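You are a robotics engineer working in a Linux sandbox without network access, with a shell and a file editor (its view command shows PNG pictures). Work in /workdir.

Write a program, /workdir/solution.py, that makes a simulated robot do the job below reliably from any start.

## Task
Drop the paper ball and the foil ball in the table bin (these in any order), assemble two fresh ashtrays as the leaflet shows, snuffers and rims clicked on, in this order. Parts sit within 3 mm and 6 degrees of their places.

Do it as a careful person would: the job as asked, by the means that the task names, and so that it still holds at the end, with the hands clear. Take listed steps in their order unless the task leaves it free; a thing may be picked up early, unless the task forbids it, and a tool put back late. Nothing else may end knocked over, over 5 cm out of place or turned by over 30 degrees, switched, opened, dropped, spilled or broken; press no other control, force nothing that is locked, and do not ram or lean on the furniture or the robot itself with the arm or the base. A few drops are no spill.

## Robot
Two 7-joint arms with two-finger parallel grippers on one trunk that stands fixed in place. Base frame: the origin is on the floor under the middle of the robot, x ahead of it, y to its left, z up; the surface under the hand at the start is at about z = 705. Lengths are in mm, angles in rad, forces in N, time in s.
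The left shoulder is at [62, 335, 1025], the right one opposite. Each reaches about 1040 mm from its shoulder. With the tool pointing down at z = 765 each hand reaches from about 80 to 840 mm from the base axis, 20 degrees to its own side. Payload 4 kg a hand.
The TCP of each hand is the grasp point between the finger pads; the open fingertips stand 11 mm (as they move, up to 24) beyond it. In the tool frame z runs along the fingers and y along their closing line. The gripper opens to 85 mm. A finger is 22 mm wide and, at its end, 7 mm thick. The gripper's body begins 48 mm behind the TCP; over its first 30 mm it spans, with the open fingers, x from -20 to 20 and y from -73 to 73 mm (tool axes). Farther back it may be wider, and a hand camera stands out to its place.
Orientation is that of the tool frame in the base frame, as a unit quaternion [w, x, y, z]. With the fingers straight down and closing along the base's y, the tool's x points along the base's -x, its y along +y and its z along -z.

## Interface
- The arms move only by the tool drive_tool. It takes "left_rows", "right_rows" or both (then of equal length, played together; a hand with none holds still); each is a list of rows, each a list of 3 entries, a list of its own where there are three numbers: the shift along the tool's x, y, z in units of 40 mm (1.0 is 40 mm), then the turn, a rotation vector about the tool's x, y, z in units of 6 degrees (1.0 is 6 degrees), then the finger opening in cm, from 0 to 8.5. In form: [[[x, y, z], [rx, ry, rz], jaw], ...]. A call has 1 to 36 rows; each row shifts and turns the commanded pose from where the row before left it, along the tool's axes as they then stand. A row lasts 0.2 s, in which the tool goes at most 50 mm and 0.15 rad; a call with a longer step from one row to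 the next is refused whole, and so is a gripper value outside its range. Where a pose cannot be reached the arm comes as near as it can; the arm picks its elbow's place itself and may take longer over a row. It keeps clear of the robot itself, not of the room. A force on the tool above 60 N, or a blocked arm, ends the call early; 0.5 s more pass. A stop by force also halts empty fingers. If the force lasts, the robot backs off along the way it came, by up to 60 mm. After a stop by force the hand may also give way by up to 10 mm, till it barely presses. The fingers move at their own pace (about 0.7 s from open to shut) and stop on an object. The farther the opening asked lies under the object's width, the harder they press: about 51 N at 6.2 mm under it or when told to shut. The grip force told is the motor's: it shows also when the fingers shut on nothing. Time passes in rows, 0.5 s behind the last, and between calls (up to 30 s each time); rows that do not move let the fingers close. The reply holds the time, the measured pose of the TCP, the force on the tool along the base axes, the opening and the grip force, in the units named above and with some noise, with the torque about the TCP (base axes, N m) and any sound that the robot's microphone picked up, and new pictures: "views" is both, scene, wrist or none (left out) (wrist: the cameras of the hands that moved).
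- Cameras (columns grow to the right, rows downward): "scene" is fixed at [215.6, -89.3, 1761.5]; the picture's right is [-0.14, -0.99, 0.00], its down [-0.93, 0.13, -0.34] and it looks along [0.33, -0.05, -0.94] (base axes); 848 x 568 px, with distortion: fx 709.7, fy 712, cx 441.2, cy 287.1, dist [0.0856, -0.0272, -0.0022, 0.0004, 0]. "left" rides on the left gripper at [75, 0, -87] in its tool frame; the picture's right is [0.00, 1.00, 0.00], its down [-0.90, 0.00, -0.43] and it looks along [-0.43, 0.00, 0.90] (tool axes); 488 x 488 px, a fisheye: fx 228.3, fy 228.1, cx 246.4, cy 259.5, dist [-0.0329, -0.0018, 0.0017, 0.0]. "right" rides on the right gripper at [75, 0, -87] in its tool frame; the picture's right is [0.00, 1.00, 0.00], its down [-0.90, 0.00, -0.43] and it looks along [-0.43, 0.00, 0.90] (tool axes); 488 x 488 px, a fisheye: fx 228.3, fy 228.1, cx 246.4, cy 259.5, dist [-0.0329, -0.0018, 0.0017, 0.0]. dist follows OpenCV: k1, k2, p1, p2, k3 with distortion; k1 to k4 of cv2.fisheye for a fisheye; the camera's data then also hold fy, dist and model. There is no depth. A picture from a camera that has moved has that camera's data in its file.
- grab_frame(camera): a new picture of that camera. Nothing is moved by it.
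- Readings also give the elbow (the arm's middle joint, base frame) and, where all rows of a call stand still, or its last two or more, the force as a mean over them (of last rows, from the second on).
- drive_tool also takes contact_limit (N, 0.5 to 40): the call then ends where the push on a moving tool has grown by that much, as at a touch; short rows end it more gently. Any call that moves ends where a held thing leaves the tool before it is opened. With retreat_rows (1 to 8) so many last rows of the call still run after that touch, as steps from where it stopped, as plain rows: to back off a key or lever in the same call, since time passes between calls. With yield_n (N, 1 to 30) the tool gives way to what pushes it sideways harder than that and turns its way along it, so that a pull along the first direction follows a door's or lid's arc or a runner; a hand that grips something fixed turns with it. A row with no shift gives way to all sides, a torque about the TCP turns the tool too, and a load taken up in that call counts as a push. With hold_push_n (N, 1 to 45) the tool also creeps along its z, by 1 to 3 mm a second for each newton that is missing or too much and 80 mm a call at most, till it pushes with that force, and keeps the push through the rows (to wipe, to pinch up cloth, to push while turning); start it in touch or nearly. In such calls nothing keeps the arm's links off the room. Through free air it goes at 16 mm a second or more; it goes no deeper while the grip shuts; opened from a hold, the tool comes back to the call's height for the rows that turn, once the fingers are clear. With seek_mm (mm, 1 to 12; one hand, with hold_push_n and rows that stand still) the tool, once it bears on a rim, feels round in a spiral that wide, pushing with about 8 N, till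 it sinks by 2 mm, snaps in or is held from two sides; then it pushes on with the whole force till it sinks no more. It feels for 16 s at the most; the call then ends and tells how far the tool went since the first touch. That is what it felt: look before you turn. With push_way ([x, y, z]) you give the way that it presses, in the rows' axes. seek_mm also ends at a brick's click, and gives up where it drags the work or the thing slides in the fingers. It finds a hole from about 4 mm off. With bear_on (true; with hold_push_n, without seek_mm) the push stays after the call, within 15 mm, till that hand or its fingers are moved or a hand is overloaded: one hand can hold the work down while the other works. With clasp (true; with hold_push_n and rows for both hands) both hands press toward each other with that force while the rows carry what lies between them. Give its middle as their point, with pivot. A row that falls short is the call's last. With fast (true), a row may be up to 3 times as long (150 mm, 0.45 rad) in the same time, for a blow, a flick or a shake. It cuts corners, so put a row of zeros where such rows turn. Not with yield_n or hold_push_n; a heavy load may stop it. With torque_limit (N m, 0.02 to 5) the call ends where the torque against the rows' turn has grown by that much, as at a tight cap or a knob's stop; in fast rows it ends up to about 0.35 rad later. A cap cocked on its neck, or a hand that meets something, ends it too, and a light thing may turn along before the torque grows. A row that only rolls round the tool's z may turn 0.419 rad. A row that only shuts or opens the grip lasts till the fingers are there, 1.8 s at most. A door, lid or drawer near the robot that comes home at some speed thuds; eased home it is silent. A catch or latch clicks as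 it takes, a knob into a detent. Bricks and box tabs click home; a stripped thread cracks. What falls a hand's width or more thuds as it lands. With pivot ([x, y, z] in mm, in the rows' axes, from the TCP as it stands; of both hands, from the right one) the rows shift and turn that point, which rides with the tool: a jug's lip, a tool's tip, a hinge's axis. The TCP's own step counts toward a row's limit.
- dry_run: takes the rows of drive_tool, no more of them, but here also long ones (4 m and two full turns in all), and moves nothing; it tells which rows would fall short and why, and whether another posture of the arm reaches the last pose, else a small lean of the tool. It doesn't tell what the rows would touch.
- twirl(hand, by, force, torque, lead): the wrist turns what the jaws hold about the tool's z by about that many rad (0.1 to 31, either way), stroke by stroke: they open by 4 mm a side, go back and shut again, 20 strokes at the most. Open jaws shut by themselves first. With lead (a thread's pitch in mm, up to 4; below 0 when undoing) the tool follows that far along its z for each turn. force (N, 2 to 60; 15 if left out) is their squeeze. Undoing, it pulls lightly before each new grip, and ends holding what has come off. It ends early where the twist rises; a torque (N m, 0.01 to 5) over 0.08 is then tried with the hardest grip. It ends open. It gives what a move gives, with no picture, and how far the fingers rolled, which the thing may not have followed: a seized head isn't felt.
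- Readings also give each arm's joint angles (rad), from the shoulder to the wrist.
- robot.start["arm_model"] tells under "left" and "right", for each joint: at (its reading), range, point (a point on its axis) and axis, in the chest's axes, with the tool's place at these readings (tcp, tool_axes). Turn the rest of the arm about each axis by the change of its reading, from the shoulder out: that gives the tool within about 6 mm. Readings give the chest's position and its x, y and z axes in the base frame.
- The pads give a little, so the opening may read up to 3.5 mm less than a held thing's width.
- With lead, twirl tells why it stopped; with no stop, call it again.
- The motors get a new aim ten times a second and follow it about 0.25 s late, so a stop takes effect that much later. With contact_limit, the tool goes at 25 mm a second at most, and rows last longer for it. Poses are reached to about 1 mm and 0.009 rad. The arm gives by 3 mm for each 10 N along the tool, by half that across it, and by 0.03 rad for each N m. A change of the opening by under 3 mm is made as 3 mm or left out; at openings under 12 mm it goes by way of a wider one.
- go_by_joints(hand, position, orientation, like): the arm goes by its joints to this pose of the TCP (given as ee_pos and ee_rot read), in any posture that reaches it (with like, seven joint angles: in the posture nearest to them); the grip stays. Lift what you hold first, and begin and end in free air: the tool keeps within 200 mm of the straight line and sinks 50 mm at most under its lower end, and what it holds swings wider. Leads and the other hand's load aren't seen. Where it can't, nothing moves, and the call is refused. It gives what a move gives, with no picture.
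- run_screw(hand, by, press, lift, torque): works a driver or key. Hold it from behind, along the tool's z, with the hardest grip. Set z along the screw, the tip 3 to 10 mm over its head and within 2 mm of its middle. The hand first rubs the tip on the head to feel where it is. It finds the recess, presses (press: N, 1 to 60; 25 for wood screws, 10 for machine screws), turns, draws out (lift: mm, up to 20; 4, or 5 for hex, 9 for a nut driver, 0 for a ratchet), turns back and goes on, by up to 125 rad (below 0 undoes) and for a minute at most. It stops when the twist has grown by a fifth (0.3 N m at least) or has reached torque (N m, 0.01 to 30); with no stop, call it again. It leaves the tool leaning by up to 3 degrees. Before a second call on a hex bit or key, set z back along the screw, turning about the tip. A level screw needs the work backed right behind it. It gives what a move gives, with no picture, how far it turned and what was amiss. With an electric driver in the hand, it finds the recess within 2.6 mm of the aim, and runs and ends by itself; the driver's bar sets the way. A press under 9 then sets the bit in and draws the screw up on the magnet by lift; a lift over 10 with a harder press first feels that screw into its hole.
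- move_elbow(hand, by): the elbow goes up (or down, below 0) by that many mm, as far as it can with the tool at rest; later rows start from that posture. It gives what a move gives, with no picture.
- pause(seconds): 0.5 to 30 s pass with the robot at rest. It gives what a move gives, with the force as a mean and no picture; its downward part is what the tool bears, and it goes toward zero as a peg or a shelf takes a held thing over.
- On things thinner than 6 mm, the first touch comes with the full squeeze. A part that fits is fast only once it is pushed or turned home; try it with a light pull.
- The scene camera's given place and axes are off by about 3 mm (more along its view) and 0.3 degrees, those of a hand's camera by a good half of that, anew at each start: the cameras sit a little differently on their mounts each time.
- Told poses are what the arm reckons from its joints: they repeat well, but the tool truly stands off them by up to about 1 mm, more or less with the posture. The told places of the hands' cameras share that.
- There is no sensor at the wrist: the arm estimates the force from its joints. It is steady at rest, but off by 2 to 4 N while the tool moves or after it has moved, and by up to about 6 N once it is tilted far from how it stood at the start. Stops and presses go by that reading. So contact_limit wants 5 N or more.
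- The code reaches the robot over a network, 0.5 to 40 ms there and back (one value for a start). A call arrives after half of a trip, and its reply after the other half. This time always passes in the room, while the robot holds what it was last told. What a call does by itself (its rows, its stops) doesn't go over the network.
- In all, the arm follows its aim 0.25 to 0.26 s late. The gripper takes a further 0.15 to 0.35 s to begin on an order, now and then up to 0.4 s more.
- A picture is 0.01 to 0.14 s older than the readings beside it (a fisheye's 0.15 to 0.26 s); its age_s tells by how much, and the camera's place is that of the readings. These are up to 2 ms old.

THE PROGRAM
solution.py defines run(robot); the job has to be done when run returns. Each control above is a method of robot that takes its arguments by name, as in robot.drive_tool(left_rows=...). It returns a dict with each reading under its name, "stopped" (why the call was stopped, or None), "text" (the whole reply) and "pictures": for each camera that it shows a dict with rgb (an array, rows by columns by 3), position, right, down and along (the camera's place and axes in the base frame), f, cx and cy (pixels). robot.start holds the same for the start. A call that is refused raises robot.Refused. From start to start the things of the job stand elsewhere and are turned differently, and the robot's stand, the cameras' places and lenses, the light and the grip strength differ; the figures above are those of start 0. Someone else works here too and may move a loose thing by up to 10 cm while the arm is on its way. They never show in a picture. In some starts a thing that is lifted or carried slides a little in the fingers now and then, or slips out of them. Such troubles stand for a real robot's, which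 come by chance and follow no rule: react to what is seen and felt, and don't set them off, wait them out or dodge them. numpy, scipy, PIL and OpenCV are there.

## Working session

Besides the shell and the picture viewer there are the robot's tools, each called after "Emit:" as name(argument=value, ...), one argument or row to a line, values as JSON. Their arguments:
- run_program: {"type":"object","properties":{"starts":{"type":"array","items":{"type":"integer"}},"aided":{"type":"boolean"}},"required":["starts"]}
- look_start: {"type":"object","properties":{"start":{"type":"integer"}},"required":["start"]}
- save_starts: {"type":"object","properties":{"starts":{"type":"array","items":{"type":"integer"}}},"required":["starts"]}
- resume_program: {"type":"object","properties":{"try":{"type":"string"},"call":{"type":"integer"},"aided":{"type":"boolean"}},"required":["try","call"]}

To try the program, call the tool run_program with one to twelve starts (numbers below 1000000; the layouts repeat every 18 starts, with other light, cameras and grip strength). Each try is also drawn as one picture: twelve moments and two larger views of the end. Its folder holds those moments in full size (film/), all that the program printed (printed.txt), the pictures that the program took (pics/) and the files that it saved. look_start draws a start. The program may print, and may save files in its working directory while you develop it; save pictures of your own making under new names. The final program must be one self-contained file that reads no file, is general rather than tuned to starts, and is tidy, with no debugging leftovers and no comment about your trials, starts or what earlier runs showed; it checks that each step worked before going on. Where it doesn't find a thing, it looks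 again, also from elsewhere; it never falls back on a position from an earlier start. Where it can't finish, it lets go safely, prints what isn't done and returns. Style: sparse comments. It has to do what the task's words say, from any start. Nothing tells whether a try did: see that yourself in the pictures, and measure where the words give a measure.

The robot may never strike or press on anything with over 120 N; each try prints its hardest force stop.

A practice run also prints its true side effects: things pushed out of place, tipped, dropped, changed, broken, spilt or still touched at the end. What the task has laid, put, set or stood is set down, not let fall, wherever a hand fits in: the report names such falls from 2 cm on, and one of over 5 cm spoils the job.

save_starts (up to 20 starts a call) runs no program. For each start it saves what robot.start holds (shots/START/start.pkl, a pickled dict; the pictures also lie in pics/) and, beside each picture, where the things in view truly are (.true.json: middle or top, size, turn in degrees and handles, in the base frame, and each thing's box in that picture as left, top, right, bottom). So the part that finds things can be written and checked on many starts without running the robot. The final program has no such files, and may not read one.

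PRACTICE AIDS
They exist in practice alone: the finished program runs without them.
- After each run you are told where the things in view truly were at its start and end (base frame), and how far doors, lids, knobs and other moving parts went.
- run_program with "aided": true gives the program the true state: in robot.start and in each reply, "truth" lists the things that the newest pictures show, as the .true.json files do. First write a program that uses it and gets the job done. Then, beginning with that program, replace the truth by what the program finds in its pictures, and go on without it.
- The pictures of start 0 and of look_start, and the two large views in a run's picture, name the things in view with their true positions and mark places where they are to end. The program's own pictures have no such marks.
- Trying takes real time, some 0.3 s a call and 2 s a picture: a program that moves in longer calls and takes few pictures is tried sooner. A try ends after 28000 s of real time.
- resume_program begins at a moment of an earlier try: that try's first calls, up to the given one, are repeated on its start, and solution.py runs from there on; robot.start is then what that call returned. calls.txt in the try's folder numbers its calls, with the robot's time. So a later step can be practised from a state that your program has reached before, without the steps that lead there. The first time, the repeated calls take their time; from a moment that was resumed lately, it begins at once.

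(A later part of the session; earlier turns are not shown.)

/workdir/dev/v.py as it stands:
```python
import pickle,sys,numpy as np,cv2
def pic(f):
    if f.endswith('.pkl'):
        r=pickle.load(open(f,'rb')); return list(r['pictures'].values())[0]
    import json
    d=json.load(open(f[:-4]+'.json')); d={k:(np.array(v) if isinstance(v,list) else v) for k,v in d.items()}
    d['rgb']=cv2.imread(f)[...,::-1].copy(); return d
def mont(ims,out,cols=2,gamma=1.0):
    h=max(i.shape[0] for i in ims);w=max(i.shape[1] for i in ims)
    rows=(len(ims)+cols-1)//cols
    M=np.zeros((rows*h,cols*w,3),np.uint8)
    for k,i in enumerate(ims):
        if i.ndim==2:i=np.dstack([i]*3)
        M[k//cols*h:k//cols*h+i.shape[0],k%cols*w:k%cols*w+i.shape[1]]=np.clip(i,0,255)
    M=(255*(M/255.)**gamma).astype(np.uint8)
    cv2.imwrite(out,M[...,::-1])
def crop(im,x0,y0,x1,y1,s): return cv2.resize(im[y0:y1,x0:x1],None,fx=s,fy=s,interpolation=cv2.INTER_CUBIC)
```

```bash
cd /workdir/dev; ls; wc -l p*.py shim.py data.py; cat p1_shapes.py p2_vision.py
```

```text
build.sh
cam.py
data.py
ed.py
lib0.py
mounts.pkl
p1_shapes.py
p2_vision.py
p3_hands.py
p4_table.py
p5_job.py
shim.py
stats.py
t_a.py
t_b.py
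t_cal.py
t_cal2.py
t_det.py
t_fit.py
t_up.py
truth.py
v.py
x_grip.py
  180 p1_shapes.py
  427 p2_vision.py
  162 p3_hands.py
  214 p4_table.py
  427 p5_job.py
   81 shim.py
   57 data.py
 1548 total
"""Bin the two balls, then build two ashtrays on the stand as the leaflet shows."""
from collections import namedtuple
from contextlib import suppress
from copy import copy

import cv2
import numpy as np
from scipy.optimize import least_squares
from scipy.spatial.transform import Rotation

TABLE = 705.0
BOARD = TABLE + 8
SEAT = TABLE + 16
RING_PITCH = 112.0
UP = np.array([0.0, 0.0, 1.0])

# Round things. outer, bore: (radius, height) corners of the outline;
# solid: (inner radius, outer radius, top) of the tubes that a hand must miss.
Shape = namedtuple('Shape', 'colour foot outer bore solid')
BALL = [(12.8 * np.cos(a), 11.5 + 11.8 * np.sin(a)) for a in np.linspace(-1.35, 1.35, 9)]
SHAPES = {
    'dish': Shape('steel', BOARD, [(44.2, 1), (44.3, 34)], [], [(41, 44, 34), (0, 44, 4)]),
    'liner': Shape('black', BOARD, [(36.4, 16)], [(5.7, 37)], [(36, 40, 16), (0, 40, 3), (0, 6, 37)]),
    'grate': Shape('steel', BOARD, [(40.2, 1.5), (40.2, 3)], [], [(0, 40, 3), (0, 11, 14)]),
    'snuffer': Shape('brass', BOARD, [(9.8, 18)], [], [(0, 9.8, 18)]),
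    'lying snuffer': Shape('gold', TABLE, [(9.8, 0), (9.8, 18)], [], [(0, 9.8, 18)]),
    'rim': Shape('steel', BOARD, [(47.6, 0), (47.6, 13)], [(28.4, 15)], [(27.5, 47.5, 15)]),
    'ring': Shape('brass', SEAT, [(49.5, 7)], [(44.9, 6)], [(44.5, 49.5, 7)]),
    'seated dish': Shape('steel', SEAT, [(44.2, 34)], [], [(41, 44, 34)]),
    'post': Shape('black', SEAT + 34, [(6.2, 0), (6, 7)], [], [(0, 6, 7)]),
    'bin': Shape('dark', TABLE, [(53, 100)], [], [(0, 56, 100)]),
    'tray': Shape('steel', TABLE, [(60, 2), (62.5, 24)], [], [(58, 62.5, 24), (0, 60, 4)]),
    'bowl': Shape('steel', TABLE, [(74, 2), (77.5, 38)], [], [(0, 77.5, 38)]),
    'foil ball': Shape('gold', TABLE + 2, BALL, [], [(0, 13, 23)]),
    'paper ball': Shape('steel', TABLE + 2, BALL, [], [(0, 13, 23)]),
}


def unit(v):
    return v / (np.linalg.norm(v, axis=-1, keepdims=True) + 1e-12)


def turn(rotvec):
    return Rotation.from_rotvec(rotvec).as_matrix()


def swing(a, b):
    """The least rotation that takes direction a to direction b."""
    n = np.cross(a, b)
    if np.linalg.norm(n) < 1e-9:
        n = np.cross(a, [0.6, 0.64, 0.48]) * 1e-9
    return turn(unit(n) * np.arctan2(np.linalg.norm(n), np.dot(a, b)))


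def heading(angle):
    return np.stack([np.cos(angle), np.sin(angle), np.zeros_like(angle)], -1)


def circle(n):
    return heading(np.arange(n) * 2 * np.pi / n)


def bearing(v):
    return np.arctan2(v[1], v[0])


def wrap(angle, period=2 * np.pi):
    return (angle + period / 2) % period - period / 2


def apart(a, b):
    return np.linalg.norm(np.asarray(a)[..., :2] - np.asarray(b)[..., :2], axis=-1)


def degrees_between(a, b):
    return np.degrees(np.arccos(np.clip(np.dot(a, b), -1, 1)))


def at_height(p, z):
    return np.array([p[0], p[1], z], float)


def ramp(x, low, high):
    return np.clip((x - low) / (high - low), 0, 1)


class Thing:
    """A round thing: the middle of its foot, its axis, and the way to a notch or hole that marks its turn."""

    def __init__(self, kind, foot, axis=UP, score=0.0, mark=np.zeros(3)):
        self.kind, self.shape, self.score, self.mark = kind, SHAPES[kind], score, mark
        self.foot, self.axis = np.array(foot, float), unit(np.array(axis, float))
        self.radius = max(s[1] for s in self.shape.solid)
        self.height = max(s[2] for s in self.shape.solid)
        self.frame = swing(UP, self.axis)
        self.middle = self.foot + self.axis * self.height / 2
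        self.tilt = degrees_between(self.axis, UP)

    def place(self, local):
        return self.foot + local @ self.frame.T

    def moved(self, rot, shift):
        return Thing(self.kind, rot @ self.foot + shift, rot @ self.axis, self.score, rot @ self.mark)

    def distance(self, points):
        d = points - self.foot
        z = d @ self.axis
        r = np.sqrt(np.maximum((d * d).sum(-1) - z * z, 0))
        gaps = []
        for r0, r1, top in self.shape.solid:
            side = np.maximum(r - r1, r0 - r) if r0 else r - r1
            gaps.append(corner_gap(side, np.maximum(z - top, -z)))
        return np.min(gaps, 0)

    def hull(self, n=24):
        around = circle(n)
        return np.concatenate([around * r + UP * z for r, z in self.shape.outer])

    def cage(self):
        return self.place(np.concatenate([circle(24) * self.radius * k + UP * z
                                          for k in (0.3, 0.65, 1) for z in (0, self.height)]))


class Stand:
    """The stand; angle points along it, from the left ring to the right one."""

    def __init__(self, centre, angle, score=0.0):
        self.middle, self.angle, self.score = at_height(centre, SEAT), angle, score
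        self.rings = [Thing('ring', self.middle + k * RING_PITCH / 2 * heading(angle)) for k in (-1, 1)]

    def distance(self, points):
        d = (points - self.middle) @ turn(UP * self.angle)
        plate = corner_gap(corner_gap(np.abs(d[..., 0]) - 113, np.abs(d[..., 1]) - 57), d[..., 2])
        return np.min([plate] + [ring.distance(points) for ring in self.rings], 0)


class Bounds:
    """The room that the hands keep to: before the leaning leaflet, and near the work to either side."""

    def __init__(self, back, middle):
        self.back, self.middle = back, middle

    def distance(self, points):
        x, y, z = np.moveaxis(points, -1, 0)
        return np.minimum(self.back + 0.15 * (z - TABLE) - x, 600 - np.abs(y - self.middle))


def corner_gap(a, b):
    return np.hypot(np.maximum(a, 0), np.maximum(b, 0)) + np.minimum(np.maximum(a, b), 0)


def tip_reach(opening):
    return float(np.interp(opening, [0, 20, 30, 45, 65, 85], [23.7, 23.8, 23.2, 21.5, 17.4, 11]))


def hand_blocks(opening):
    """The hand in its tool frame, as blocks between two rectangles (x0, x1, y0, y1, z); the pads first."""
    e, h = tip_reach(opening), opening / 2
    finger = [((-11, 11, h, h + 7.5, e), (-11, 11, h, h + 7.5, e - 38)),
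              ((-9, 9, h + 7, h + 12, e - 7), (-11, 11, h + 7, h + 13, e - 38)),
              ((-14, 14, h, h + 14, e - 38), (-14, 14, h, h + 29, e - 45)),
              ((-14, 14, h + 18, h + 29, e - 45), (-14, 14, 55, 66 + h / 5, -63 - h / 3)),
              ((-19, 19, h, h + 12, e - 48), (-20, 20, 6, 20, -80))]
    blocks = [[(x0, x1, s * y0, s * y1, z) for x0, x1, y0, y1, z in b] for b in finger for s in (1, -1)]
    return blocks + [((-20, 20, -25, 25, -48), (-20, 20, -42, 42, -80)),
                     ((-32, 32, -38, 38, -96), (-40, 40, -40, 40, -180)),
                     ((-45, 45, -45, 45, -180), (-45, 45, -45, 45, -310)),
                     ((-57, -33, -17, 17, -80), (-57, -33, -17, 17, -120)),
                     ((62, 84, -16, 16, -80), (72, 97, -16, 16, -104)),
                     ((35, 78, -46, 46, -145), (35, 78, -46, 46, -178))]


def block_points(block, spacing):
    a, b = np.array(block, float)
    sizes = (a[1] - a[0], abs(a[3] - a[2]), np.abs(a - b).max())
    u, v, w = (g.ravel() for g in np.meshgrid(*[np.linspace(0, 1, 2 + int(s / spacing)) for s in sizes]))
    r = a + w[:, None] * (b - a)
    return np.stack([r[:, 0] + u * (r[:, 1] - r[:, 0]), r[:, 2] + v * (r[:, 3] - r[:, 2]), -r[:, 4]], 1)


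# ---------------------------------------------------------------- pictures

def white_of(rgb):
    pixels = cv2.blur(rgb, (5, 5)).reshape(-1, 3).astype(np.float32)
    pixels = pixels[pixels.max(1) < 245]
    return np.median(pixels[pixels[:, 2] >= np.percentile(pixels[:, 2], 92)], 0)


def yellowness(c):
    warm = (c[..., 0] + c[..., 1]) / 2
    return (warm - c[..., 2]) / (warm + c[..., 2] + 0.06)


def greenness(c):
    return (c[..., 1] - c[..., 0]) / (c[..., 1] + c[..., 0] + 0.06)


def likeness(c, colour):
    """0 to 1: how well white-balanced colours c match a material."""
    if colour in ('brass', 'gold'):
        return ramp(yellowness(c), 0.24, 0.34)
    if colour == 'dark':
        return 1 - ramp(c[..., 1], 0.1, 0.14)
    if colour == 'felt':
        return ramp(greenness(c), 0.06, 0.12) * ramp(-yellowness(c), -0.2, -0.1)
    grey = 1 - ramp(np.hypot(yellowness(c), greenness(c)), 0.065, 0.115)
    if colour == 'steel':
        return grey * ramp(c[..., 2], 0.22, 0.34)
    return grey * (1 - ramp(c[..., 1], 0.28, 0.42))


def contrast(c, kind):
    """A value that falls outward across the outline of a thing of that kind."""
    colour = SHAPES[kind].colour
    if colour == 'brass':
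        return (c[..., 0] + c[..., 1]) / 2 - 0.8 * c[..., 2]
    if colour == 'gold':
        return np.minimum(yellowness(c), 0.42) + 0.15 * (c[..., 0] - 1.4 * c[..., 2])
    if colour == 'steel':
        return c[..., 2]
    if colour == 'dark':
        return -np.minimum(c[..., 1], 0.25)
    return -0.3 * np.log(np.minimum(c.mean(-1), 0.32) + 0.03)


class View:
    """A white-balanced picture of a hand camera, with the hand and its load masked."""

    def __init__(self, picture, white, mount, pose, opening):
        self.picture = picture
        image = picture['rgb'].astype(np.float32) / white
        light = image.mean(-1, keepdims=True)
        self.image = light + cv2.GaussianBlur(image - light, (0, 0), 1.0)
        self.remount(mount)
        v, u = np.indices(image.shape[:2])
        self.clear = (np.hypot(u - picture['cx'], v - picture['cy']) < min(u.shape) / 2 - 8).astype(np.uint8)
        for block in hand_blocks(opening)[:11]:
            self.hide(pose.position + block_points(block, 15) @ pose.rot.T)
        self.past_fingers = self.clear.copy()

    def hide(self, points):
        hull = cv2.convexHull(self.project(points).round().astype(np.int32))
        cv2.fillConvexPoly(self.clear, hull, 0)
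        cv2.polylines(self.clear, [hull], True, 0, 6)

    def remount(self, mount):
        told = np.array([self.picture[k] for k in ('right', 'down', 'along')], float)
        self.position = np.array(self.picture['position'], float) + mount[:3] @ told
        self.axes = turn(mount[3:]) @ told

    def from_hand(self, pose):
        """The view in the frame of the hand, with its load in sight."""
        view = copy(self)
        view.clear = self.past_fingers
        view.position, view.axes = (self.position - pose.position) @ pose.rot, self.axes @ pose.rot
        return view

    def project(self, points):
        pic, k = self.picture, self.picture['dist']
        x, y, z = np.moveaxis((points - self.position) @ self.axes.T, -1, 0)
        r = np.hypot(x, y) + 1e-9
        t = np.arctan2(r, z)
        s = t * (1 + t * t * (k[0] + t * t * (k[1] + t * t * (k[2] + t * t * k[3])))) / r
        return np.stack([pic['cx'] + pic['f'] * x * s, pic['cy'] + pic.get('fy', pic['f']) * y * s], -1)

    def pixels(self, uv):
        """Colours at a 2-D array of picture points, and whether the view there is free."""
        uv = np.ascontiguousarray(uv, np.float32)
        return (np.maximum(cv2.remap(self.image, uv, None, cv2.INTER_CUBIC), 0),
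                cv2.remap(self.clear, uv, None, cv2.INTER_NEAREST) > 0)

    def sample(self, points):
        return self.pixels(self.project(points))

    def plan(self, centre, half, step):
        """The level plane through centre as a map: its points, colours and free mask."""
        g = np.arange(-int(half / step), int(half / step) + 1) * step
        points = centre + np.stack(np.broadcast_arrays(g[:, None], g[None, :], 0.0), -1)
        return (points,) + self.sample(points)

    def polar(self, thing, radii, height, n=72):
        around = circle(n)
        return self.sample(thing.place(np.array(radii, float)[:, None, None] * around + UP * height))

    def share(self, thing, radii, height, colour):
        colours, free = self.polar(thing, radii, height)
        return likeness(colours, colour)[free].mean() if free.any() else 0.0


def outline(view, thing):
    """Points of the thing (own frame) on its outline in the view, with their outward picture normals."""
    n = 96 if thing.radius > 20 else 40
    corners = thing.hull(n)
    uv = view.project(thing.place(corners))
    order = cv2.convexHull(uv.astype(np.float32), returnPoints=False)[:, 0]
    order = np.append(order, order[0])
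    run = np.append(0, np.cumsum(np.linalg.norm(np.diff(uv[order], axis=0), axis=1)))
    marks = np.linspace(0, run[-1], n, endpoint=False)
    loops = [(np.stack([np.interp(marks, run, c) for c in corners[order].T], 1), 1)]
    if thing.shape.bore:
        eye = (view.position - thing.foot) @ thing.frame
        r, z = np.array(thing.shape.bore, float).T
        around = circle(64 if r[0] > 20 else 24)
        k = np.argmin((r - (around @ eye)[:, None]) / np.maximum(eye[2] - z, 1), 1)
        loops.append((around * r[k, None] + UP * z[k, None], -1))
    normals = []
    for points, sense in loops:
        uv = view.project(thing.place(points))
        normal = unit(np.roll(uv, -1, 0) - np.roll(uv, 1, 0))[:, ::-1] * [1, -1]
        normals.append(normal * sense * np.sign((normal * (uv - uv.mean(0))).sum()))
    return np.concatenate([p for p, _ in loops]), np.concatenate(normals)


def find_edges(view, thing, window):
    """Edges near the outline: own-frame points, normals, picture points, and how many were in free view."""
    local, normal = outline(view, thing)
    uv = view.project(thing.place(local))
    offsets = np.arange(-window - 2, window + 2.1, 0.5)
    line = uv[:, None] + offsets[None, :, None] * normal[:, None]
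    tangent = normal[:, None, ::-1] * [1, -1]
    strips = [view.pixels(line + k * tangent) for k in (-1.2, 0, 1.2)]
    value = contrast(np.mean([s[0] for s in strips], 0), thing.kind)
    value = cv2.GaussianBlur(value, (7, 1), 1.2)
    fall = np.where(strips[1][1][:, 2:-2], value[:, :-4] - value[:, 4:], 0)
    offsets = offsets[2:-2]
    peak = (fall[:, 1:-1] >= fall[:, :-2]) & (fall[:, 1:-1] > fall[:, 2:]) & (fall[:, 1:-1] > 0.03)
    merit = np.sqrt(np.abs(fall[:, 1:-1])) * peak * np.exp(-0.5 * (offsets[1:-1] / window) ** 2)
    i, k = np.arange(len(uv)), merit.argmax(1) + 1
    a, b, c = fall[i, k - 1], fall[i, k], fall[i, k + 1]
    shift = offsets[k] + 0.25 * (c - a) / np.maximum(2 * b - a - c, 1e-6)
    free = view.pixels(uv[None])[1][0]
    good = free & peak.any(1)
    return local[good], normal[good], (uv + shift[:, None] * normal)[good], max(free.sum(), 0.6 * len(uv))


def fit(views, start, slack=(10, 10, 5), lean=0.15, windows=(6, 4, 2.5, 2), guess=None):
    """Fit the thing's outline to the views. slack (mm) and lean (rad) tie it to start."""
    spread = np.array([*slack, *np.broadcast_to(lean, 2)], float)

    def posed(q):
        rot = turn(start.frame[:, :2] @ q[3:])
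        return rot, start.middle + q[:3] - rot @ start.middle

    q = np.zeros(5)
    if guess:
        q = np.append(guess.middle - start.middle, np.cross(start.axis, guess.axis) @ start.frame[:, :2])
    score = 0.0
    for window in windows:
        rot, shift = posed(q)
        thing = start.moved(rot, shift)
        edges = [find_edges(v, thing, window) for v in views]
        if sum(len(e[0]) for e in edges) < 10:
            return Thing(start.kind, start.foot, start.axis, 0.0, start.mark)
        points = [(thing.place(e[0]) - shift) @ rot for e in edges]

        def misses(q):
            rot, shift = posed(q)
            return np.concatenate([((v.project(p @ rot.T + shift) - e[2]) * e[1]).sum(1)
                                   for v, p, e in zip(views, points, edges)])

        miss = misses(q)
        slope = np.stack([(misses(q + d) - miss) / d.sum() for d in np.diag([0.05] * 3 + [1e-3] * 2)], 1)
        step = np.zeros(5)
        for _ in range(5):
            weight = 1 / (1 + ((miss + slope @ step) / (0.25 * window)) ** 2)
            step = -np.linalg.solve(slope.T @ (slope * weight[:, None]) + np.diag(spread ** -2),
                                    slope.T @ (weight * miss) + q / spread ** 2)
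        q = q + step
        score = (np.abs(miss + slope @ step) < 0.9).sum() / sum(e[3] for e in edges)
    thing = start.moved(*posed(q))
    thing.score = score
    return thing


def calibrate(views, stand):
    """The hand camera's offset on its mount, from views of the stand's rings from several sides."""
    spread = np.array([2, 2, 3, 0.003, 0.003, 0.003])

    def apply(q):
        for view in views:
            view.remount(q[:6] * spread)
        return Stand(q[6:8], q[8])

    def misses(q, edges):
        now = apply(q).rings
        return np.concatenate([((v.project(now[i].place(e[0])) - e[2]) * e[1]).sum(1)
                               for v, i, e in edges] + [q[:6] * 0.4] * 25)

    q = np.concatenate([np.zeros(6), stand.middle[:2], [stand.angle]])
    edges = [(v, i, find_edges(v, fit([v], r, (5, 5, 3), 0.01, (8, 5, 3, 2)), 2))
             for v in views for i, r in enumerate(stand.rings)]
    q = least_squares(misses, q, args=(edges,), loss='soft_l1', f_scale=0.5).x
    return q[:6] * spread, Stand(q[6:8], q[8], np.mean(np.abs(misses(q, edges)) < 0.9))


def peaks(score, floor, spacing, most):
    top = cv2.dilate(score, np.ones((spacing, spacing), np.uint8))
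    i, j = np.nonzero((score >= top) & (score > floor))
    return [(i[k], j[k]) for k in np.argsort(-score[i, j])[:most]]


def disc_mean(values, inner, outer):
    g = np.arange(-int(outer), int(outer) + 1)
    r = np.hypot(g[:, None], g[None, :])
    kernel = ((r >= inner) & (r <= outer)).astype(np.float32)
    return cv2.filter2D(values.astype(np.float32), -1, kernel / kernel.sum(), borderType=cv2.BORDER_CONSTANT)


def roundness(value, free, radius):
    """How much of a circle of that radius (in map cells) runs along an outward fall of value."""
    value = cv2.GaussianBlur(value, (0, 0), 1.0)
    slopes = np.gradient(value)
    size = np.hypot(*slopes) + 0.008
    g = np.arange(-int(radius) - 3, int(radius) + 4, dtype=np.float32)
    ways = np.meshgrid(g, g, indexing='ij')
    r = np.hypot(*ways) + 1e-6
    band = np.exp(-0.5 * ((r - radius) / 0.8) ** 2)
    return -sum(cv2.filter2D(s * free / size, -1, band * w / r / band.sum(), borderType=cv2.BORDER_CONSTANT)
                for s, w in zip(slopes, ways))


def hole_pattern(view, grate):
    """How plainly the grate's two circles of holes show, and the way along its line of four holes."""
    waves = []
    for radius, count in ((19, 8), (30.7, 14)):
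        colours, free = view.polar(grate, [radius - 1.5, radius, radius + 1.5], 2.5, 168)
        value, free = np.log(colours[..., 2].mean(0) + 0.1), free.all(0)
        if free.mean() < 0.3:
            return 0.0, grate.mark
        phase = np.exp(1j * count * np.arange(168) * 2 * np.pi / 168)
        waves.append(-((value - value[free].mean()) * phase)[free].mean())
    angles = np.radians(np.arange(-90, 90, 0.25))
    match = [(w * np.exp(-1j * n * angles)).real for w, n in zip(waves, (8, 14))]
    best = np.argmax(match[0] / (abs(waves[0]) + 1e-6) + match[1] / (abs(waves[1]) + 1e-6))
    return min(m[best] for m in match), grate.frame @ heading(angles[best])


def notch_pattern(view, rim):
    """How plainly the rim's three notches show, and the way to one of them."""
    colours, free = view.polar(rim, np.arange(31.0, 44.1, 2.0), 14.5, 720)
    free = free.all(0)
    if free.mean() < 0.3:
        return 0.0, rim.mark
    value = np.log(np.tile(colours.mean(-1), 3) + 0.1)
    fine = np.abs(cv2.GaussianBlur(value, (7, 1), 1.5) - cv2.GaussianBlur(value, (31, 1), 6))
    busy = cv2.blur(np.sqrt(fine.mean(0, keepdims=True)), (31, 1))[0, 720:1440]
    busy = (busy - np.median(busy[free])) * free
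    score = busy.reshape(3, 240).sum(0) / np.maximum(free.reshape(3, 240).sum(0), 1.5)
    steps = np.arange(240)
    weight = np.maximum(score - 0.5 * score.max(), 0) * (np.abs(wrap(steps - score.argmax(), 240)) < 30)
    return score.max(), rim.frame @ heading(np.angle((weight * np.exp(2j * np.pi * steps / 240)).sum()) / 3)


def read_mark(view, thing):
    """Read the turn of a grate or rim from the view, where it shows."""
    if thing.kind in ('grate', 'rim'):
        plain, mark = hole_pattern(view, thing) if thing.kind == 'grate' else notch_pattern(view, thing)
        if plain > 0.025:
            thing.mark = mark
    return thing


def looks_right(view, thing):
    """0 to 1: how well the surface inside the outline fits the kind."""
    kind, top = thing.kind, thing.shape.outer[-1]
    if kind == 'ring':
        colours, free = view.polar(thing, [47.2], 7)
        return ramp(yellowness(colours), 0.15, 0.25)[free].mean() if free.any() else 0.0
    if kind == 'grate':
        return view.share(thing, [25, 37], 3, 'steel') * ramp(hole_pattern(view, thing)[0], 0.02, 0.07)
    if kind == 'rim':
        return (view.share(thing, [32, 37, 42], 14, 'steel') * ramp(notch_pattern(view, thing)[0], 0.01, 0.03)
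                * (1.15 - 0.3 * view.share(thing, [8, 16, 22], 14, 'steel')))
    if kind == 'seated dish':
        return ramp(view.share(thing, [42], 34, 'steel'), 0.2, 0.6)
    return view.share(thing, np.linspace(0.15, 0.85, 8) * top[0], top[1], thing.shape.colour) ** 2


def find_round(view, kind, centre, half, foot=None, most=3):
    shape = SHAPES[kind]
    foot = shape.foot if foot is None else foot
    (radius, top), step = shape.outer[-1], 2.0
    points, colours, free = view.plan(at_height(centre, foot + top), half + radius, step)
    score = roundness(contrast(colours, kind), free, radius / step)
    inner = shape.bore[0][0] / step if shape.bore else 0
    filled = disc_mean(likeness(colours, shape.colour) * free, inner, radius / step)
    score = score * ramp(filled, 0.05, 0.25) if kind == 'ring' else score * ramp(filled, 0.3, 0.7)
    found = []
    for i, j in peaks(score, 0.25, 21, most + 3):
        start = Thing(kind, at_height(points[i, j], foot))
        level = kind not in ('dish', 'liner', 'grate', 'rim')
        thing = fit([view], start, (10, 10, 1 if level else 3), 0.005 if level else 0.08)
        thing.score *= looks_right(view, thing)
        if thing.score > 0.45 and all(apart(thing.foot, t.foot) > radius for t in found):
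            found.append(thing)
    return sorted(found, key=lambda t: -t.score)[:most]


def stripes(value, weight):
    """How much a map is striped (0 to 1), and the bearing along which the stripes run."""
    gx, gy = np.gradient(cv2.GaussianBlur(value, (0, 0), 1.2))
    slope = gx + 1j * gy
    total = (weight * slope ** 2 / (np.abs(slope) + 1e-6) ** 0.5).sum()
    return abs(total) / ((weight * np.abs(slope) ** 1.5).sum() + 1e-9), np.angle(-total) / 2


def around_cells(values, radius, n):
    """For each cell of the map, the values of n cells round it."""
    return np.stack([np.roll(values, np.round(-radius * way[:2]).astype(int), (0, 1)) for way in circle(n)])


def gold_thing(view, point):
    """Tell whether a small golden blob is an upright snuffer, a lying one or the foil ball."""
    ray = (point - view.position) / (point - view.position)[2]

    def fitted(kind, foot, axis=UP):
        return fit([view], Thing(kind, foot, axis), (6, 6, 0.1), 0.002, (5, 3, 2))

    cap = fitted('snuffer', point + 8 * ray - 18 * UP)
    hole, face = (np.median(view.polar(cap, r, 18, 24)[0][..., 0]) for r in ([1, 2, 3], [7.5, 8.5]))
    if hole < 0.65 * face and cap.score > 0.75:
        return cap
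    points, colours, free = view.plan(point, 9, 0.5)
    striped, angle = stripes(np.log(colours.mean(-1) + 0.1), free * (apart(points, point) < 6.5))
    ball = fitted('foil ball', point - 11.5 * UP)
    deep = np.percentile(yellowness(colours)[apart(points, point) < 9], 80)
    if 4 * (deep - 0.63) + 2 * (view.share(ball, [11], 11.5, 'gold') - 0.75) - 2 * max(striped - 0.6, 0) > 0:
        return ball
    return fitted('lying snuffer', point - 9 * heading(angle), heading(angle))


def find_gold(view, centre, half):
    points, colours, free = view.plan(centre, half + 20, 1.5)
    gold = ramp(yellowness(colours), 0.28, 0.38)
    glints = cv2.morphologyEx(gold, cv2.MORPH_CLOSE, np.ones((9, 9))) * (colours[..., 0] > 0.8)
    gold = np.maximum(gold, glints)
    inside = around_cells(disc_mean(gold * free, 0, 2), 4.6, 8)
    beyond = np.sort(around_cells(disc_mean(np.maximum(gold, ~free), 0, 1.5), 14, 16), 0)
    score = (inside.min(0) + inside.mean(0)) / 2 + 0.1 * disc_mean(gold, 0, 10) - beyond[-5:].mean(0)
    found = []
    for i, j in peaks(score, 0.35, 15, 5):
        found.append(gold_thing(view, points[i, j]))
        found[-1].score = 0.5 + score[i, j] / 2
    return found


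def upside_down(view, snuffer):
    """Whether a standing snuffer, seen from above, shows the wide bore of its foot."""
    snuffer = fit([view], snuffer, (6, 6, 15), 0.002, (4, 2.5, 2))
    bore, face = np.log(view.polar(snuffer, [6.2, 8], 18, 48)[0][..., 0] + 0.02)
    return np.median(np.abs(bore - face)) > 0.16


def narrow_bore(view, snuffer):
    """Higher where the end of a lying snuffer that faces the view is its top; nan if it is hidden."""
    snuffer = fit([view], snuffer, (3, 3, 1), 0.05, (4, 2.5, 2))
    light = np.log(view.polar(snuffer, np.arange(3, 9.1, 0.5), 18, 48)[0].mean(-1) + 0.1)
    edges = np.abs(np.diff(light, axis=0)).mean(1) + 1e-6
    return np.log(edges[1:5].mean() / edges[7:11].mean()) if snuffer.score > 0.5 else np.nan


def find_paper(view, centre, half):
    """Pale, crumpled blobs with a sharp round outline."""
    points, colours, free = view.plan(centre, half + 20, 1.0)
    light = np.log(colours.mean(-1) + 0.1)
    gx, gy = np.gradient(cv2.GaussianBlur(light, (0, 0), 0.9) - cv2.GaussianBlur(light, (0, 0), 3))
    grain = (gx + 1j * gy) ** 2 / (gx * gx + gy * gy + 0.005 ** 2)
    grain = around_cells(disc_mean(grain.real, 0, 3) + 1j * disc_mean(grain.imag, 0, 3), 13, 12)
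    arcs = (grain * np.exp(-4j * np.pi * np.arange(12) / 12)[:, None, None]).real
    (xx, xy), (_, yy) = np.gradient(gx), np.gradient(gy)
    crumple = np.log(np.abs(np.abs(xx + yy) - np.hypot(xx - yy, 2 * xy)) + 0.001)
    pale = likeness(colours, 'steel') * free
    stands_out = disc_mean(crumple, 0, 9) - disc_mean(crumple, 17, 24) + 0.6 * (1 - disc_mean(pale, 17, 24))
    score = 2.5 * np.sort(arcs, 0)[:8].mean(0) * ramp(disc_mean(pale, 0, 11), 0.6, 0.9)
    found = [Thing('paper ball', points[i, j] - 11.5 * UP, score=score[i, j] * ramp(stands_out[i, j], 0.2, 0.8))
             for i, j in peaks(score * (stands_out > 0.3), 0.35, 21, 8)]
    return [t for t in found if t.score > 0.3]


def shows_in_bin(view, tub, kind):
    points, colours, _ = view.plan(tub.foot + 15 * UP, 60, 1.0)
    value = colours[..., 0] - colours[..., 2] if kind == 'foil ball' else colours[..., 2]
    inside = apart(points, tub.foot) < 43
    blob = disc_mean(value, 0, 9)[inside]
    return blob.max() > 1.6 * np.median(blob) + 0.012


class Felt:
    """The green boards as one view shows them."""

    def __init__(self, view):
        self.points, colours, free = view.plan(at_height(view.position, BOARD), 220, 2.0)
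        felt = cv2.medianBlur(((likeness(colours, 'felt') > 0.3) & free).astype(np.uint8), 5)
        for patch in cv2.findContours(felt, cv2.RETR_EXTERNAL, cv2.CHAIN_APPROX_SIMPLE)[0]:
            if cv2.contourArea(patch) < 150:
                cv2.drawContours(felt, [patch], -1, 0, -1)
        felt = cv2.morphologyEx(felt, cv2.MORPH_CLOSE, np.ones((19, 19), np.uint8))
        self.inside, self.outside = (2 * np.minimum(cv2.distanceTransform(m, cv2.DIST_L2, 5), 250)
                                     for m in (felt, 1 - felt))

    def free_spots(self, radius):
        """Places with room for a thing of that radius, and some to spare."""
        return self.points[::8, ::8][self.inside[::8, ::8] > np.clip(0.7 * self.inside.max(), radius, radius + 25)]

    def distance(self, points):
        cells = np.clip(np.round((points - self.points[0, 0]) / 2).astype(int), 0, len(self.points) - 1)
        return corner_gap(self.outside[cells[..., 0], cells[..., 1]] - 6, points[..., 2] - BOARD)
```

```bash
cd /workdir/dev; cat p3_hands.py p4_table.py
```

```text
# ---------------------------------------------------------------- hands

# The hand frame is the tool frame flipped: x toward the camera, y the closing line, z toward the wrist.
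Pose = namedtuple('Pose', 'position rot')
FLIP = np.array([1.0, -1.0, -1.0])
CAMERA = np.array([75.0, 0.0, 87.0])
UPPER_ARM, FOREARM, WRIST = 421.0, 314.0, 310.0


class Mishap(Exception):
    """A step went wrong, but may be tried again."""


class Stuck(Exception):
    """The job can't go on."""


def attitude(yaw, lean=np.zeros(3)):
    """Fingers down and the camera toward yaw, then turned by the rotation vector lean."""
    return turn(lean) @ turn(UP * yaw)


def shifted(pose, by):
    return Pose(pose.position + by, pose.rot)


class Hand:
    def __init__(self, robot, side):
        self.robot, self.side = robot, side
        self.sign = 1 if side == 'left' else -1
        self.shoulder = np.array([62.0, 335.0 * self.sign, 1025.0])
        self.white = white_of(robot.start['pictures'][side]['rgb'])
        self.mount = np.zeros(6)
        self.jaw, self.load, self.misfits, self.clicked = 85.0, None, 0, False
        self.chosen, self.failed = [], []
        self.read(robot.start)

    def read(self, reply):
        w, x, y, z = reply[self.side + '_ee_rot']
        rot = Rotation.from_quat([x, y, z, w]).as_matrix() * FLIP
        self.pose = Pose(np.array(reply[self.side + '_ee_pos'], float), rot)
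        self.width, self.squeeze = reply[self.side + '_grip_width'], reply[self.side + '_grip_force']
        self.joints = reply[self.side + '_joint angles']
        self.clicked |= any(sound in str(reply.get('heard')) for sound in ('snap', 'click'))
        return reply.get('stopped')

    def azimuth(self, position):
        return bearing(position - self.shoulder)

    def angles(self, pose):
        """Lean and yaw of a pose, the yaw unwound so that the last joint stays in its range."""
        lean = swing(UP, pose.rot[:, 2])
        ahead = self.azimuth(pose.position)
        return Rotation.from_matrix(lean).as_rotvec(), ahead + wrap(bearing(lean.T @ pose.rot[:, 0]) - ahead)

    def strain(self, pose):
        """A cost that grows toward the ends of the reach and of the wrist's joints, with the elbow up."""
        arm = pose.position + WRIST * pose.rot[:, 2] - self.shoulder
        reach = np.linalg.norm(arm)
        corner = np.arccos(np.clip((reach ** 2 + FOREARM ** 2 - UPPER_ARM ** 2) / (2 * reach * FOREARM), -1, 1))
        forearm = Rotation.from_euler('ZY', [bearing(arm), corner - np.arcsin(arm[2] / reach)]).as_matrix()
        back, aside, bent = pose.rot[:, 2] @ forearm
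        hinge = pose.rot.T @ forearm @ [0, abs(bent) + 0.05, -aside]
        roll = self.angles(pose)[1] - self.azimuth(pose.position)
        roll = abs(roll + wrap(np.arctan2(hinge[0], hinge[1]) - roll))
        flipping = min(3 * abs(aside), 0.6 * abs(aside) - bent)
        beyond = np.maximum([roll - 2.3, back - 0.25, flipping], 0).sum()
        return max(reach - 705, 300 - reach, 0) + 0.5 * roll ** 2 + 100 * beyond

    def path(self, poses, step, swivel=0.14):
        path = [poses[0]]
        for start, goal in zip(poses, poses[1:]):
            a, b = (np.hstack([pose.position, *self.angles(pose)]) for pose in (start, goal))
            d = b - a
            n = int(max(np.linalg.norm(d[:3]) / step, (np.linalg.norm(d[3:6]) + abs(d[6])) / swivel)) + 1
            path += [Pose(c[:3], attitude(c[6], c[3:6])) for c in np.linspace(a, b, n + 1)[1:]]
        return path

    def rows(self, poses, step, swivel=0.14):
        path = self.path([self.pose, *poses], step, swivel)
        return [[(FLIP * (a.rot.T @ (b.position - a.position)) / 40).tolist(),
                 (FLIP * np.degrees(Rotation.from_matrix(a.rot.T @ b.rot).as_rotvec()) / 6).tolist(),
                 self.jaw / 10] for a, b in zip(path, path[1:])]

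    def drive(self, rows, **options):
        """Play the rows; tell whether they were stopped."""
        return any(self.read(self.robot.drive_tool(**{self.side + '_rows': rows[k:k + 36]}, **options))
                   for k in range(0, len(rows), 36))

    def rest(self, rows=1, **options):
        return self.drive([[[0, 0, 0], [0, 0, 0], self.jaw / 10]] * rows, **options)

    def grip(self, opening):
        self.jaw = float(np.clip(opening, 0, 85))
        self.rest(3)

    def move(self, *poses, within=4.0):
        for _ in range(3):
            stopped = self.drive(self.rows(poses, 30 if self.load else 45))
            if self.load and not self.pinches():
                raise Mishap('the %s slipped out' % self.load.kind)
            if stopped:
                raise Mishap('a move was stopped')
            poses = poses[-1:]
            miss = np.linalg.norm(self.pose.position - poses[0].position)
            if miss < within:
                break
        if miss > 8 or Rotation.from_matrix(self.pose.rot.T @ poses[0].rot).magnitude() > 0.06:
            raise Mishap('a pose is out of reach')

    def feel(self, pose, step=2.0, limit=6.0):
        """Go toward the pose as far as the first touch; tell whether there was one."""
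        return self.drive(self.rows([pose], step), contact_limit=limit)

    def rise(self, by):
        self.move(shifted(self.pose, UP * by))

    def back_off(self, by):
        self.drive(self.rows([shifted(self.pose, UP * by)], 15))

    def look(self):
        self.rest()
        picture = self.robot.grab_frame(camera=self.side)['pictures'][self.side]
        view = View(picture, self.white, self.mount, self.pose, self.width)
        if self.load:
            view.hide(self.held().cage())
        return view

    def take(self, thing):
        self.load = thing.moved(self.pose.rot.T, -self.pose.rot.T @ self.pose.position)
        self.misfits = 0

    def held(self):
        return self.load.moved(self.pose.rot, self.pose.position)

    def bulk(self, opening, spacing, more=()):
        """Points on the hand and between its fingertips, and the extra room that each wants."""
        blocks = hand_blocks(opening)
        sweep = np.linspace([0, -opening / 2, 0], [0, opening / 2, 0], 30) - tip_reach(opening) * UP
        groups = [(block_points(b, spacing), 0) for b in blocks[:4]] + [(block_points(b, 16), 8) for b in blocks[4:]]
        groups += [(points, 0) for points in (sweep - [11, 0, 0], sweep, sweep + [11, 0, 0], *more)]
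        return np.concatenate([g for g, _ in groups]), np.concatenate([[room] * len(g) for g, room in groups])

    def laden(self):
        return self.bulk(max(self.jaw, self.width), 12, [self.load.cage()] if self.load else [])

    def pinches(self):
        return self.width > 2 and self.squeeze > 3

    def cramped(self):
        return self.pose.rot[2, 2] > 0.97 and abs(wrap(self.joints[4])) > 1.2

    def unfold(self):
        """Go to a posture in which the wrist can roll far either way."""
        for x, z in ((380, 1000), (440, 1050), (340, 1080)):
            try:
                self.read(self.robot.go_by_joints(hand=self.side, position=[x, 55 + 425 * self.sign, z],
                                                  orientation=[0, 1, 0, 0], like=[0, 0.5, 0, 1.5, 0, 1.2, 0]))
                return
            except self.robot.Refused:
                continue
        raise Stuck('the %s arm finds no working posture' % self.side)
# ---------------------------------------------------------------- the table

# offset: of the fingers from the axis; tips: their height over the foot; opening, squeeze, width: of the
# jaws before, asked and holding; entry, inside, rest: the foot's height as it meets the work, once it is
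# surely led by it, and as it sits; period: of its pattern.
Part = namedtuple('Part', 'offset tips opening squeeze width entry inside rest period')
PARTS = {
    'dish': Part(41.8, 18, 24, 0, 4.1, SEAT + 7, SEAT + 4.5, SEAT, None),
    'liner': Part(0, 20, 30, 0, 11.9, SEAT + 34, SEAT + 15, SEAT + 4, None),
    'grate': Part(0, 4.5, 40, 12, 20.7, SEAT + 41, SEAT + 27, SEAT + 20, np.pi),
    'snuffer': Part(0, 4, 40, 10, 18.6, SEAT + 41, SEAT + 38.3, SEAT + 35.3, None),
    'rim': Part(36.8, 6, 30, 10, 20.4, SEAT + 52, SEAT + 32.5, SEAT + 29, 2 * np.pi / 3),
}
BALLS = ('foil ball', 'paper ball')
GOLDEN = ('foil ball', 'snuffer', 'lying snuffer')
YAWS = np.radians(np.arange(0, 360, 10))
LEAN = np.radians(35)  # as far as a low hand can lean toward its camera


def cheapest(options, more):
    """The best of (cost, item) options, counting the further cost more(item) only where it can matter."""
    best = (np.inf, None)
    for cost, item in sorted(options, key=lambda option: option[0]):
        if cost >= best[0]:
            break
        best = min(best, (cost + more(item), item), key=lambda option: option[0])
    return best


def clash(a, b):
    """Whether two findings can't both be true."""
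    small, big = sorted((a, b), key=lambda t: t.radius)
    if small.radius < 20 < big.radius and big.kind not in ('bin', 'bowl'):
        if big.kind == 'tray' or small.kind in GOLDEN:
            return False
    return apart(a.middle, b.middle) < 0.8 * (a.radius + b.radius)


class Table:
    """What has been seen on the table, and how a hand gets about over it."""

    def __init__(self):
        self.things = []
        self.stand = self.felt = self.bounds = None
        self.built = {'left': [], 'right': []}

    def seat(self, side, z=SEAT):
        return at_height(self.stand.rings[side == 'right'].foot, z)

    def stacks(self):
        return [Thing(kind, self.seat(side, PARTS[kind].rest)) for side in self.built for kind in self.built[side]]

    def obstacles(self, skip=None):
        return [o for o in [self.stand, self.felt, self.bounds] + self.things + self.stacks()
                if o and o is not skip]

    def support(self, thing):
        """The height of what lies under a small thing."""
        column = at_height(thing.middle, 0) + UP * np.arange(SEAT + 42, TABLE, -1.0)[:, None]
        gaps = np.min([o.distance(column) for o in self.obstacles(thing) if o is not self.bounds], 0)
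        return column[gaps < 0.1, 2].max(initial=TABLE)

    def crowding(self, poses, bulk, room, skip=None):
        points = np.concatenate([pose.position + bulk[0] @ pose.rot.T for pose in poses])
        wanted = room + np.tile(bulk[1], len(poses))
        total = 0.0
        for o in self.obstacles(skip):
            near = slice(None)
            if isinstance(o, Thing):
                if min(apart(o.middle, pose.position) for pose in poses) > 300:
                    continue
                near = points[:, 2] < o.middle[2] + o.height + 40
            gaps = o.distance(points[near])
            total += (wanted[near] - gaps).max(initial=0) + 6 * min(-gaps.min(initial=0), 2)
        return total

    def choose(self, hand, options, bulk, room, skip=None):
        """The cost and the pose of the best of (cost, pose) options; those like one that failed come dearer."""
        def effort(pose):
            unlike = [apart(pose.position, p.position) / 40 + np.linalg.norm(pose.rot - p.rot) for p in hand.failed]
            return (hand.strain(pose) + 0.3 * abs(hand.angles(pose)[1] - yaw)
                    + sum(8 * max(1 - d, 0) for d in unlike))

        yaw = hand.angles(hand.pose)[1]
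        cost, pose = cheapest([(cost + effort(pose), pose) for cost, pose in options],
                              lambda pose: 3 * self.crowding([pose, shifted(pose, 25 * UP)], bulk, room, skip))
        hand.chosen = [pose]
        return cost, pose

    def travel(self, hand, goal, within=4.0):
        """Go up, across and down to the goal, no higher than needed."""
        bulk, ends = hand.laden(), (hand.pose, goal)
        low = TABLE + 42 - min((bulk[0] @ pose.rot[2]).min() for pose in ends)
        ways = []
        for z in range(0, 160, 12):
            way = [shifted(pose, UP * max(low + z - pose.position[2], 0)) for pose in ends]
            ways.append((0.02 * z + 0.3 * max(map(hand.strain, [*ends, *hand.path(way, 60, 0.4)])), way))
        _, way = cheapest(ways, lambda way: self.crowding(hand.path(way, 30, 0.3), bulk, 10))
        hand.move(*way, goal, within=within)

    def look_down(self, hand, point, height, rots=None):
        """A view from above the point, from that height over the table if there is room."""
        options = [(cost + 0.06 * lift, Pose(at_height(point, TABLE + height + lift) - rot @ CAMERA, rot))
                   for cost, rot in rots or attitudes(hand, point) for lift in (0, 10, 20, 35, 50, 70, 95)]
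        self.travel(hand, self.choose(hand, options, hand.laden(), 10)[1])
        return hand.look()

    def remember(self, thing):
        rivals = [t for t in self.things if clash(t, thing)]
        known = any(t.kind == thing.kind and apart(t.foot, thing.foot) < 12 and 1.5 > t.score > thing.score + 0.25
                    for t in rivals)
        if known or any(clash(t, thing) for t in self.stacks()):
            return
        if all(t.kind == thing.kind or t.radius < 20 or thing.radius > 20 and t.score < thing.score for t in rivals):
            self.things = [t for t in self.things if t not in rivals] + [thing]

    def expect(self, thing):
        """Note where a thing should be, so that it is looked for there first."""
        self.things.append(Thing(thing.kind, thing.foot, thing.axis, score=2.0))

    def forget(self, thing):
        self.things = [t for t in self.things if t is not thing]

    def note(self, view):
        """Remember all that the view shows."""
        centre, half = at_height(view.position, TABLE + 14), 0.8 * (view.position[2] - TABLE)
        self.felt = Felt(view)
        for kind in ('bin', 'bowl', 'tray', 'dish', 'liner', 'grate', 'rim'):
            for thing in find_round(view, kind, centre, half):
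                if apart(thing.middle, centre) < half + thing.radius / 2:
                    self.remember(thing)
        for thing in find_paper(view, centre, half)[::-1] + find_gold(view, centre, half):
            if apart(thing.middle, centre) < half:
                self.remember(thing)

    def best(self, hand, kinds):
        def merit(t):
            if t.kind == 'paper ball':
                return t.score - 0.2 + 0.5 * any(o.kind == 'tray' and apart(o.foot, t.foot) < 52 for o in self.things)
            if t.kind in ('foil ball', 'bin'):
                return t.score
            return t.score * (hand.sign * (t.foot[1] - self.stand.middle[1]) > -110)

        return max((t for t in self.things if t.kind in kinds and merit(t) > 0.5), key=merit, default=None)

    def locate(self, hand, kinds, height=185):
        """Find a thing of these kinds; give it with a close view from above."""
        spots = [self.stand.middle + [x, y * hand.sign, 0] for x in (-80, 40, 160, 260)
                 for y in (-210, -60, 90, 240, 390)]
        spots = [spot for spot in spots if apart(spot, hand.shoulder) < 960]
        doubtful = [t for t in self.things if kinds[0] in GOLDEN and t.kind in GOLDEN and t.kind not in kinds
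                    and apart(t.foot, hand.shoulder) < 800]
        for _ in range(40):
            guess = self.best(hand, kinds)
            if guess:
                view = self.look_down(hand, guess.middle, height)
                self.forget(guess)
                self.note(view)
                thing = self.best(hand, kinds)
                if thing and apart(thing.middle, guess.middle) < 15:
                    return thing, view
            elif spots:
                spots.sort(key=lambda spot: apart(spot, hand.pose.position + hand.pose.rot @ CAMERA))
                self.note(self.look_down(hand, spots.pop(0), 250))
            elif doubtful:
                self.note(self.look_down(hand, doubtful.pop().middle, 170))
        raise Stuck('the %s was not found' % kinds[0])

    def landmark(self, side):
        built = self.built[side]
        return ('rim', SEAT + 28) if 'rim' in built else ('seated dish' if built else 'ring', SEAT)

    def see_stand(self, view):
        """Find the stand by its rings, or by what sits in them."""
        half = 0.9 * (view.position[2] - TABLE)
        left, right = (find_round(view, kind, view.position, half, z) for kind, z in map(self.landmark, self.built))
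        along = heading(self.stand.angle if self.stand else -np.pi / 2)
        pairs = [Stand((a.foot + b.foot) / 2, bearing(b.foot - a.foot), a.score + b.score) for a in left
                 for b in right if abs(apart(a.foot, b.foot) - RING_PITCH) < 5 and (b.foot - a.foot) @ along > 0]
        if pairs:
            self.stand = max(pairs, key=lambda stand: stand.score)
        return bool(pairs)

    def find_stand(self, hand):
        centre = self.stand.middle if self.stand else np.array([480.0, 0, SEAT])
        for x, y in ((0, 0), (0, 90), (-80, 0), (80, 0), (0, -90), (-60, 180), (60, -160)):
            if self.see_stand(self.look_down(hand, centre + [x, y * hand.sign, 0], 260)):
                return
        raise Stuck('the stand was not found')

    def tune_camera(self, hand):
        for _ in range(3):
            ahead = hand.azimuth(self.stand.middle)
            views = []
            for yaw, height in ((ahead - 2.0, 175), (ahead, 215), (ahead + 2.0, 175)):
                views.append(self.look_down(hand, self.stand.middle + 40 * heading(yaw), height, [(0, attitude(yaw))]))
            mount, stand = calibrate(views, self.stand)
            if stand.score > 0.8 and np.abs(mount[:3]).max() < 8:
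                hand.mount, self.stand = mount, stand
                return
            self.find_stand(hand)

    def survey(self, hand, x, y, height=290):
        self.note(self.look_down(hand, self.stand.middle + [x, y, 0], height))

    def park(self, hand):
        y = self.stand.middle[1] if self.stand else 0
        self.travel(hand, Pose(np.array([400, y + 400 * hand.sign, 900.0]), attitude(0.0)))


def attitudes(hand, point):
    """(cost, rotation) of a hand that points down, or leans so as to reach farther."""
    across = np.cross(heading(hand.azimuth(point)), UP)
    return [(8 * lean, attitude(yaw, across * lean)) for yaw in YAWS for lean in (0, 0.15, 0.3, 0.45, 0.7)]
```

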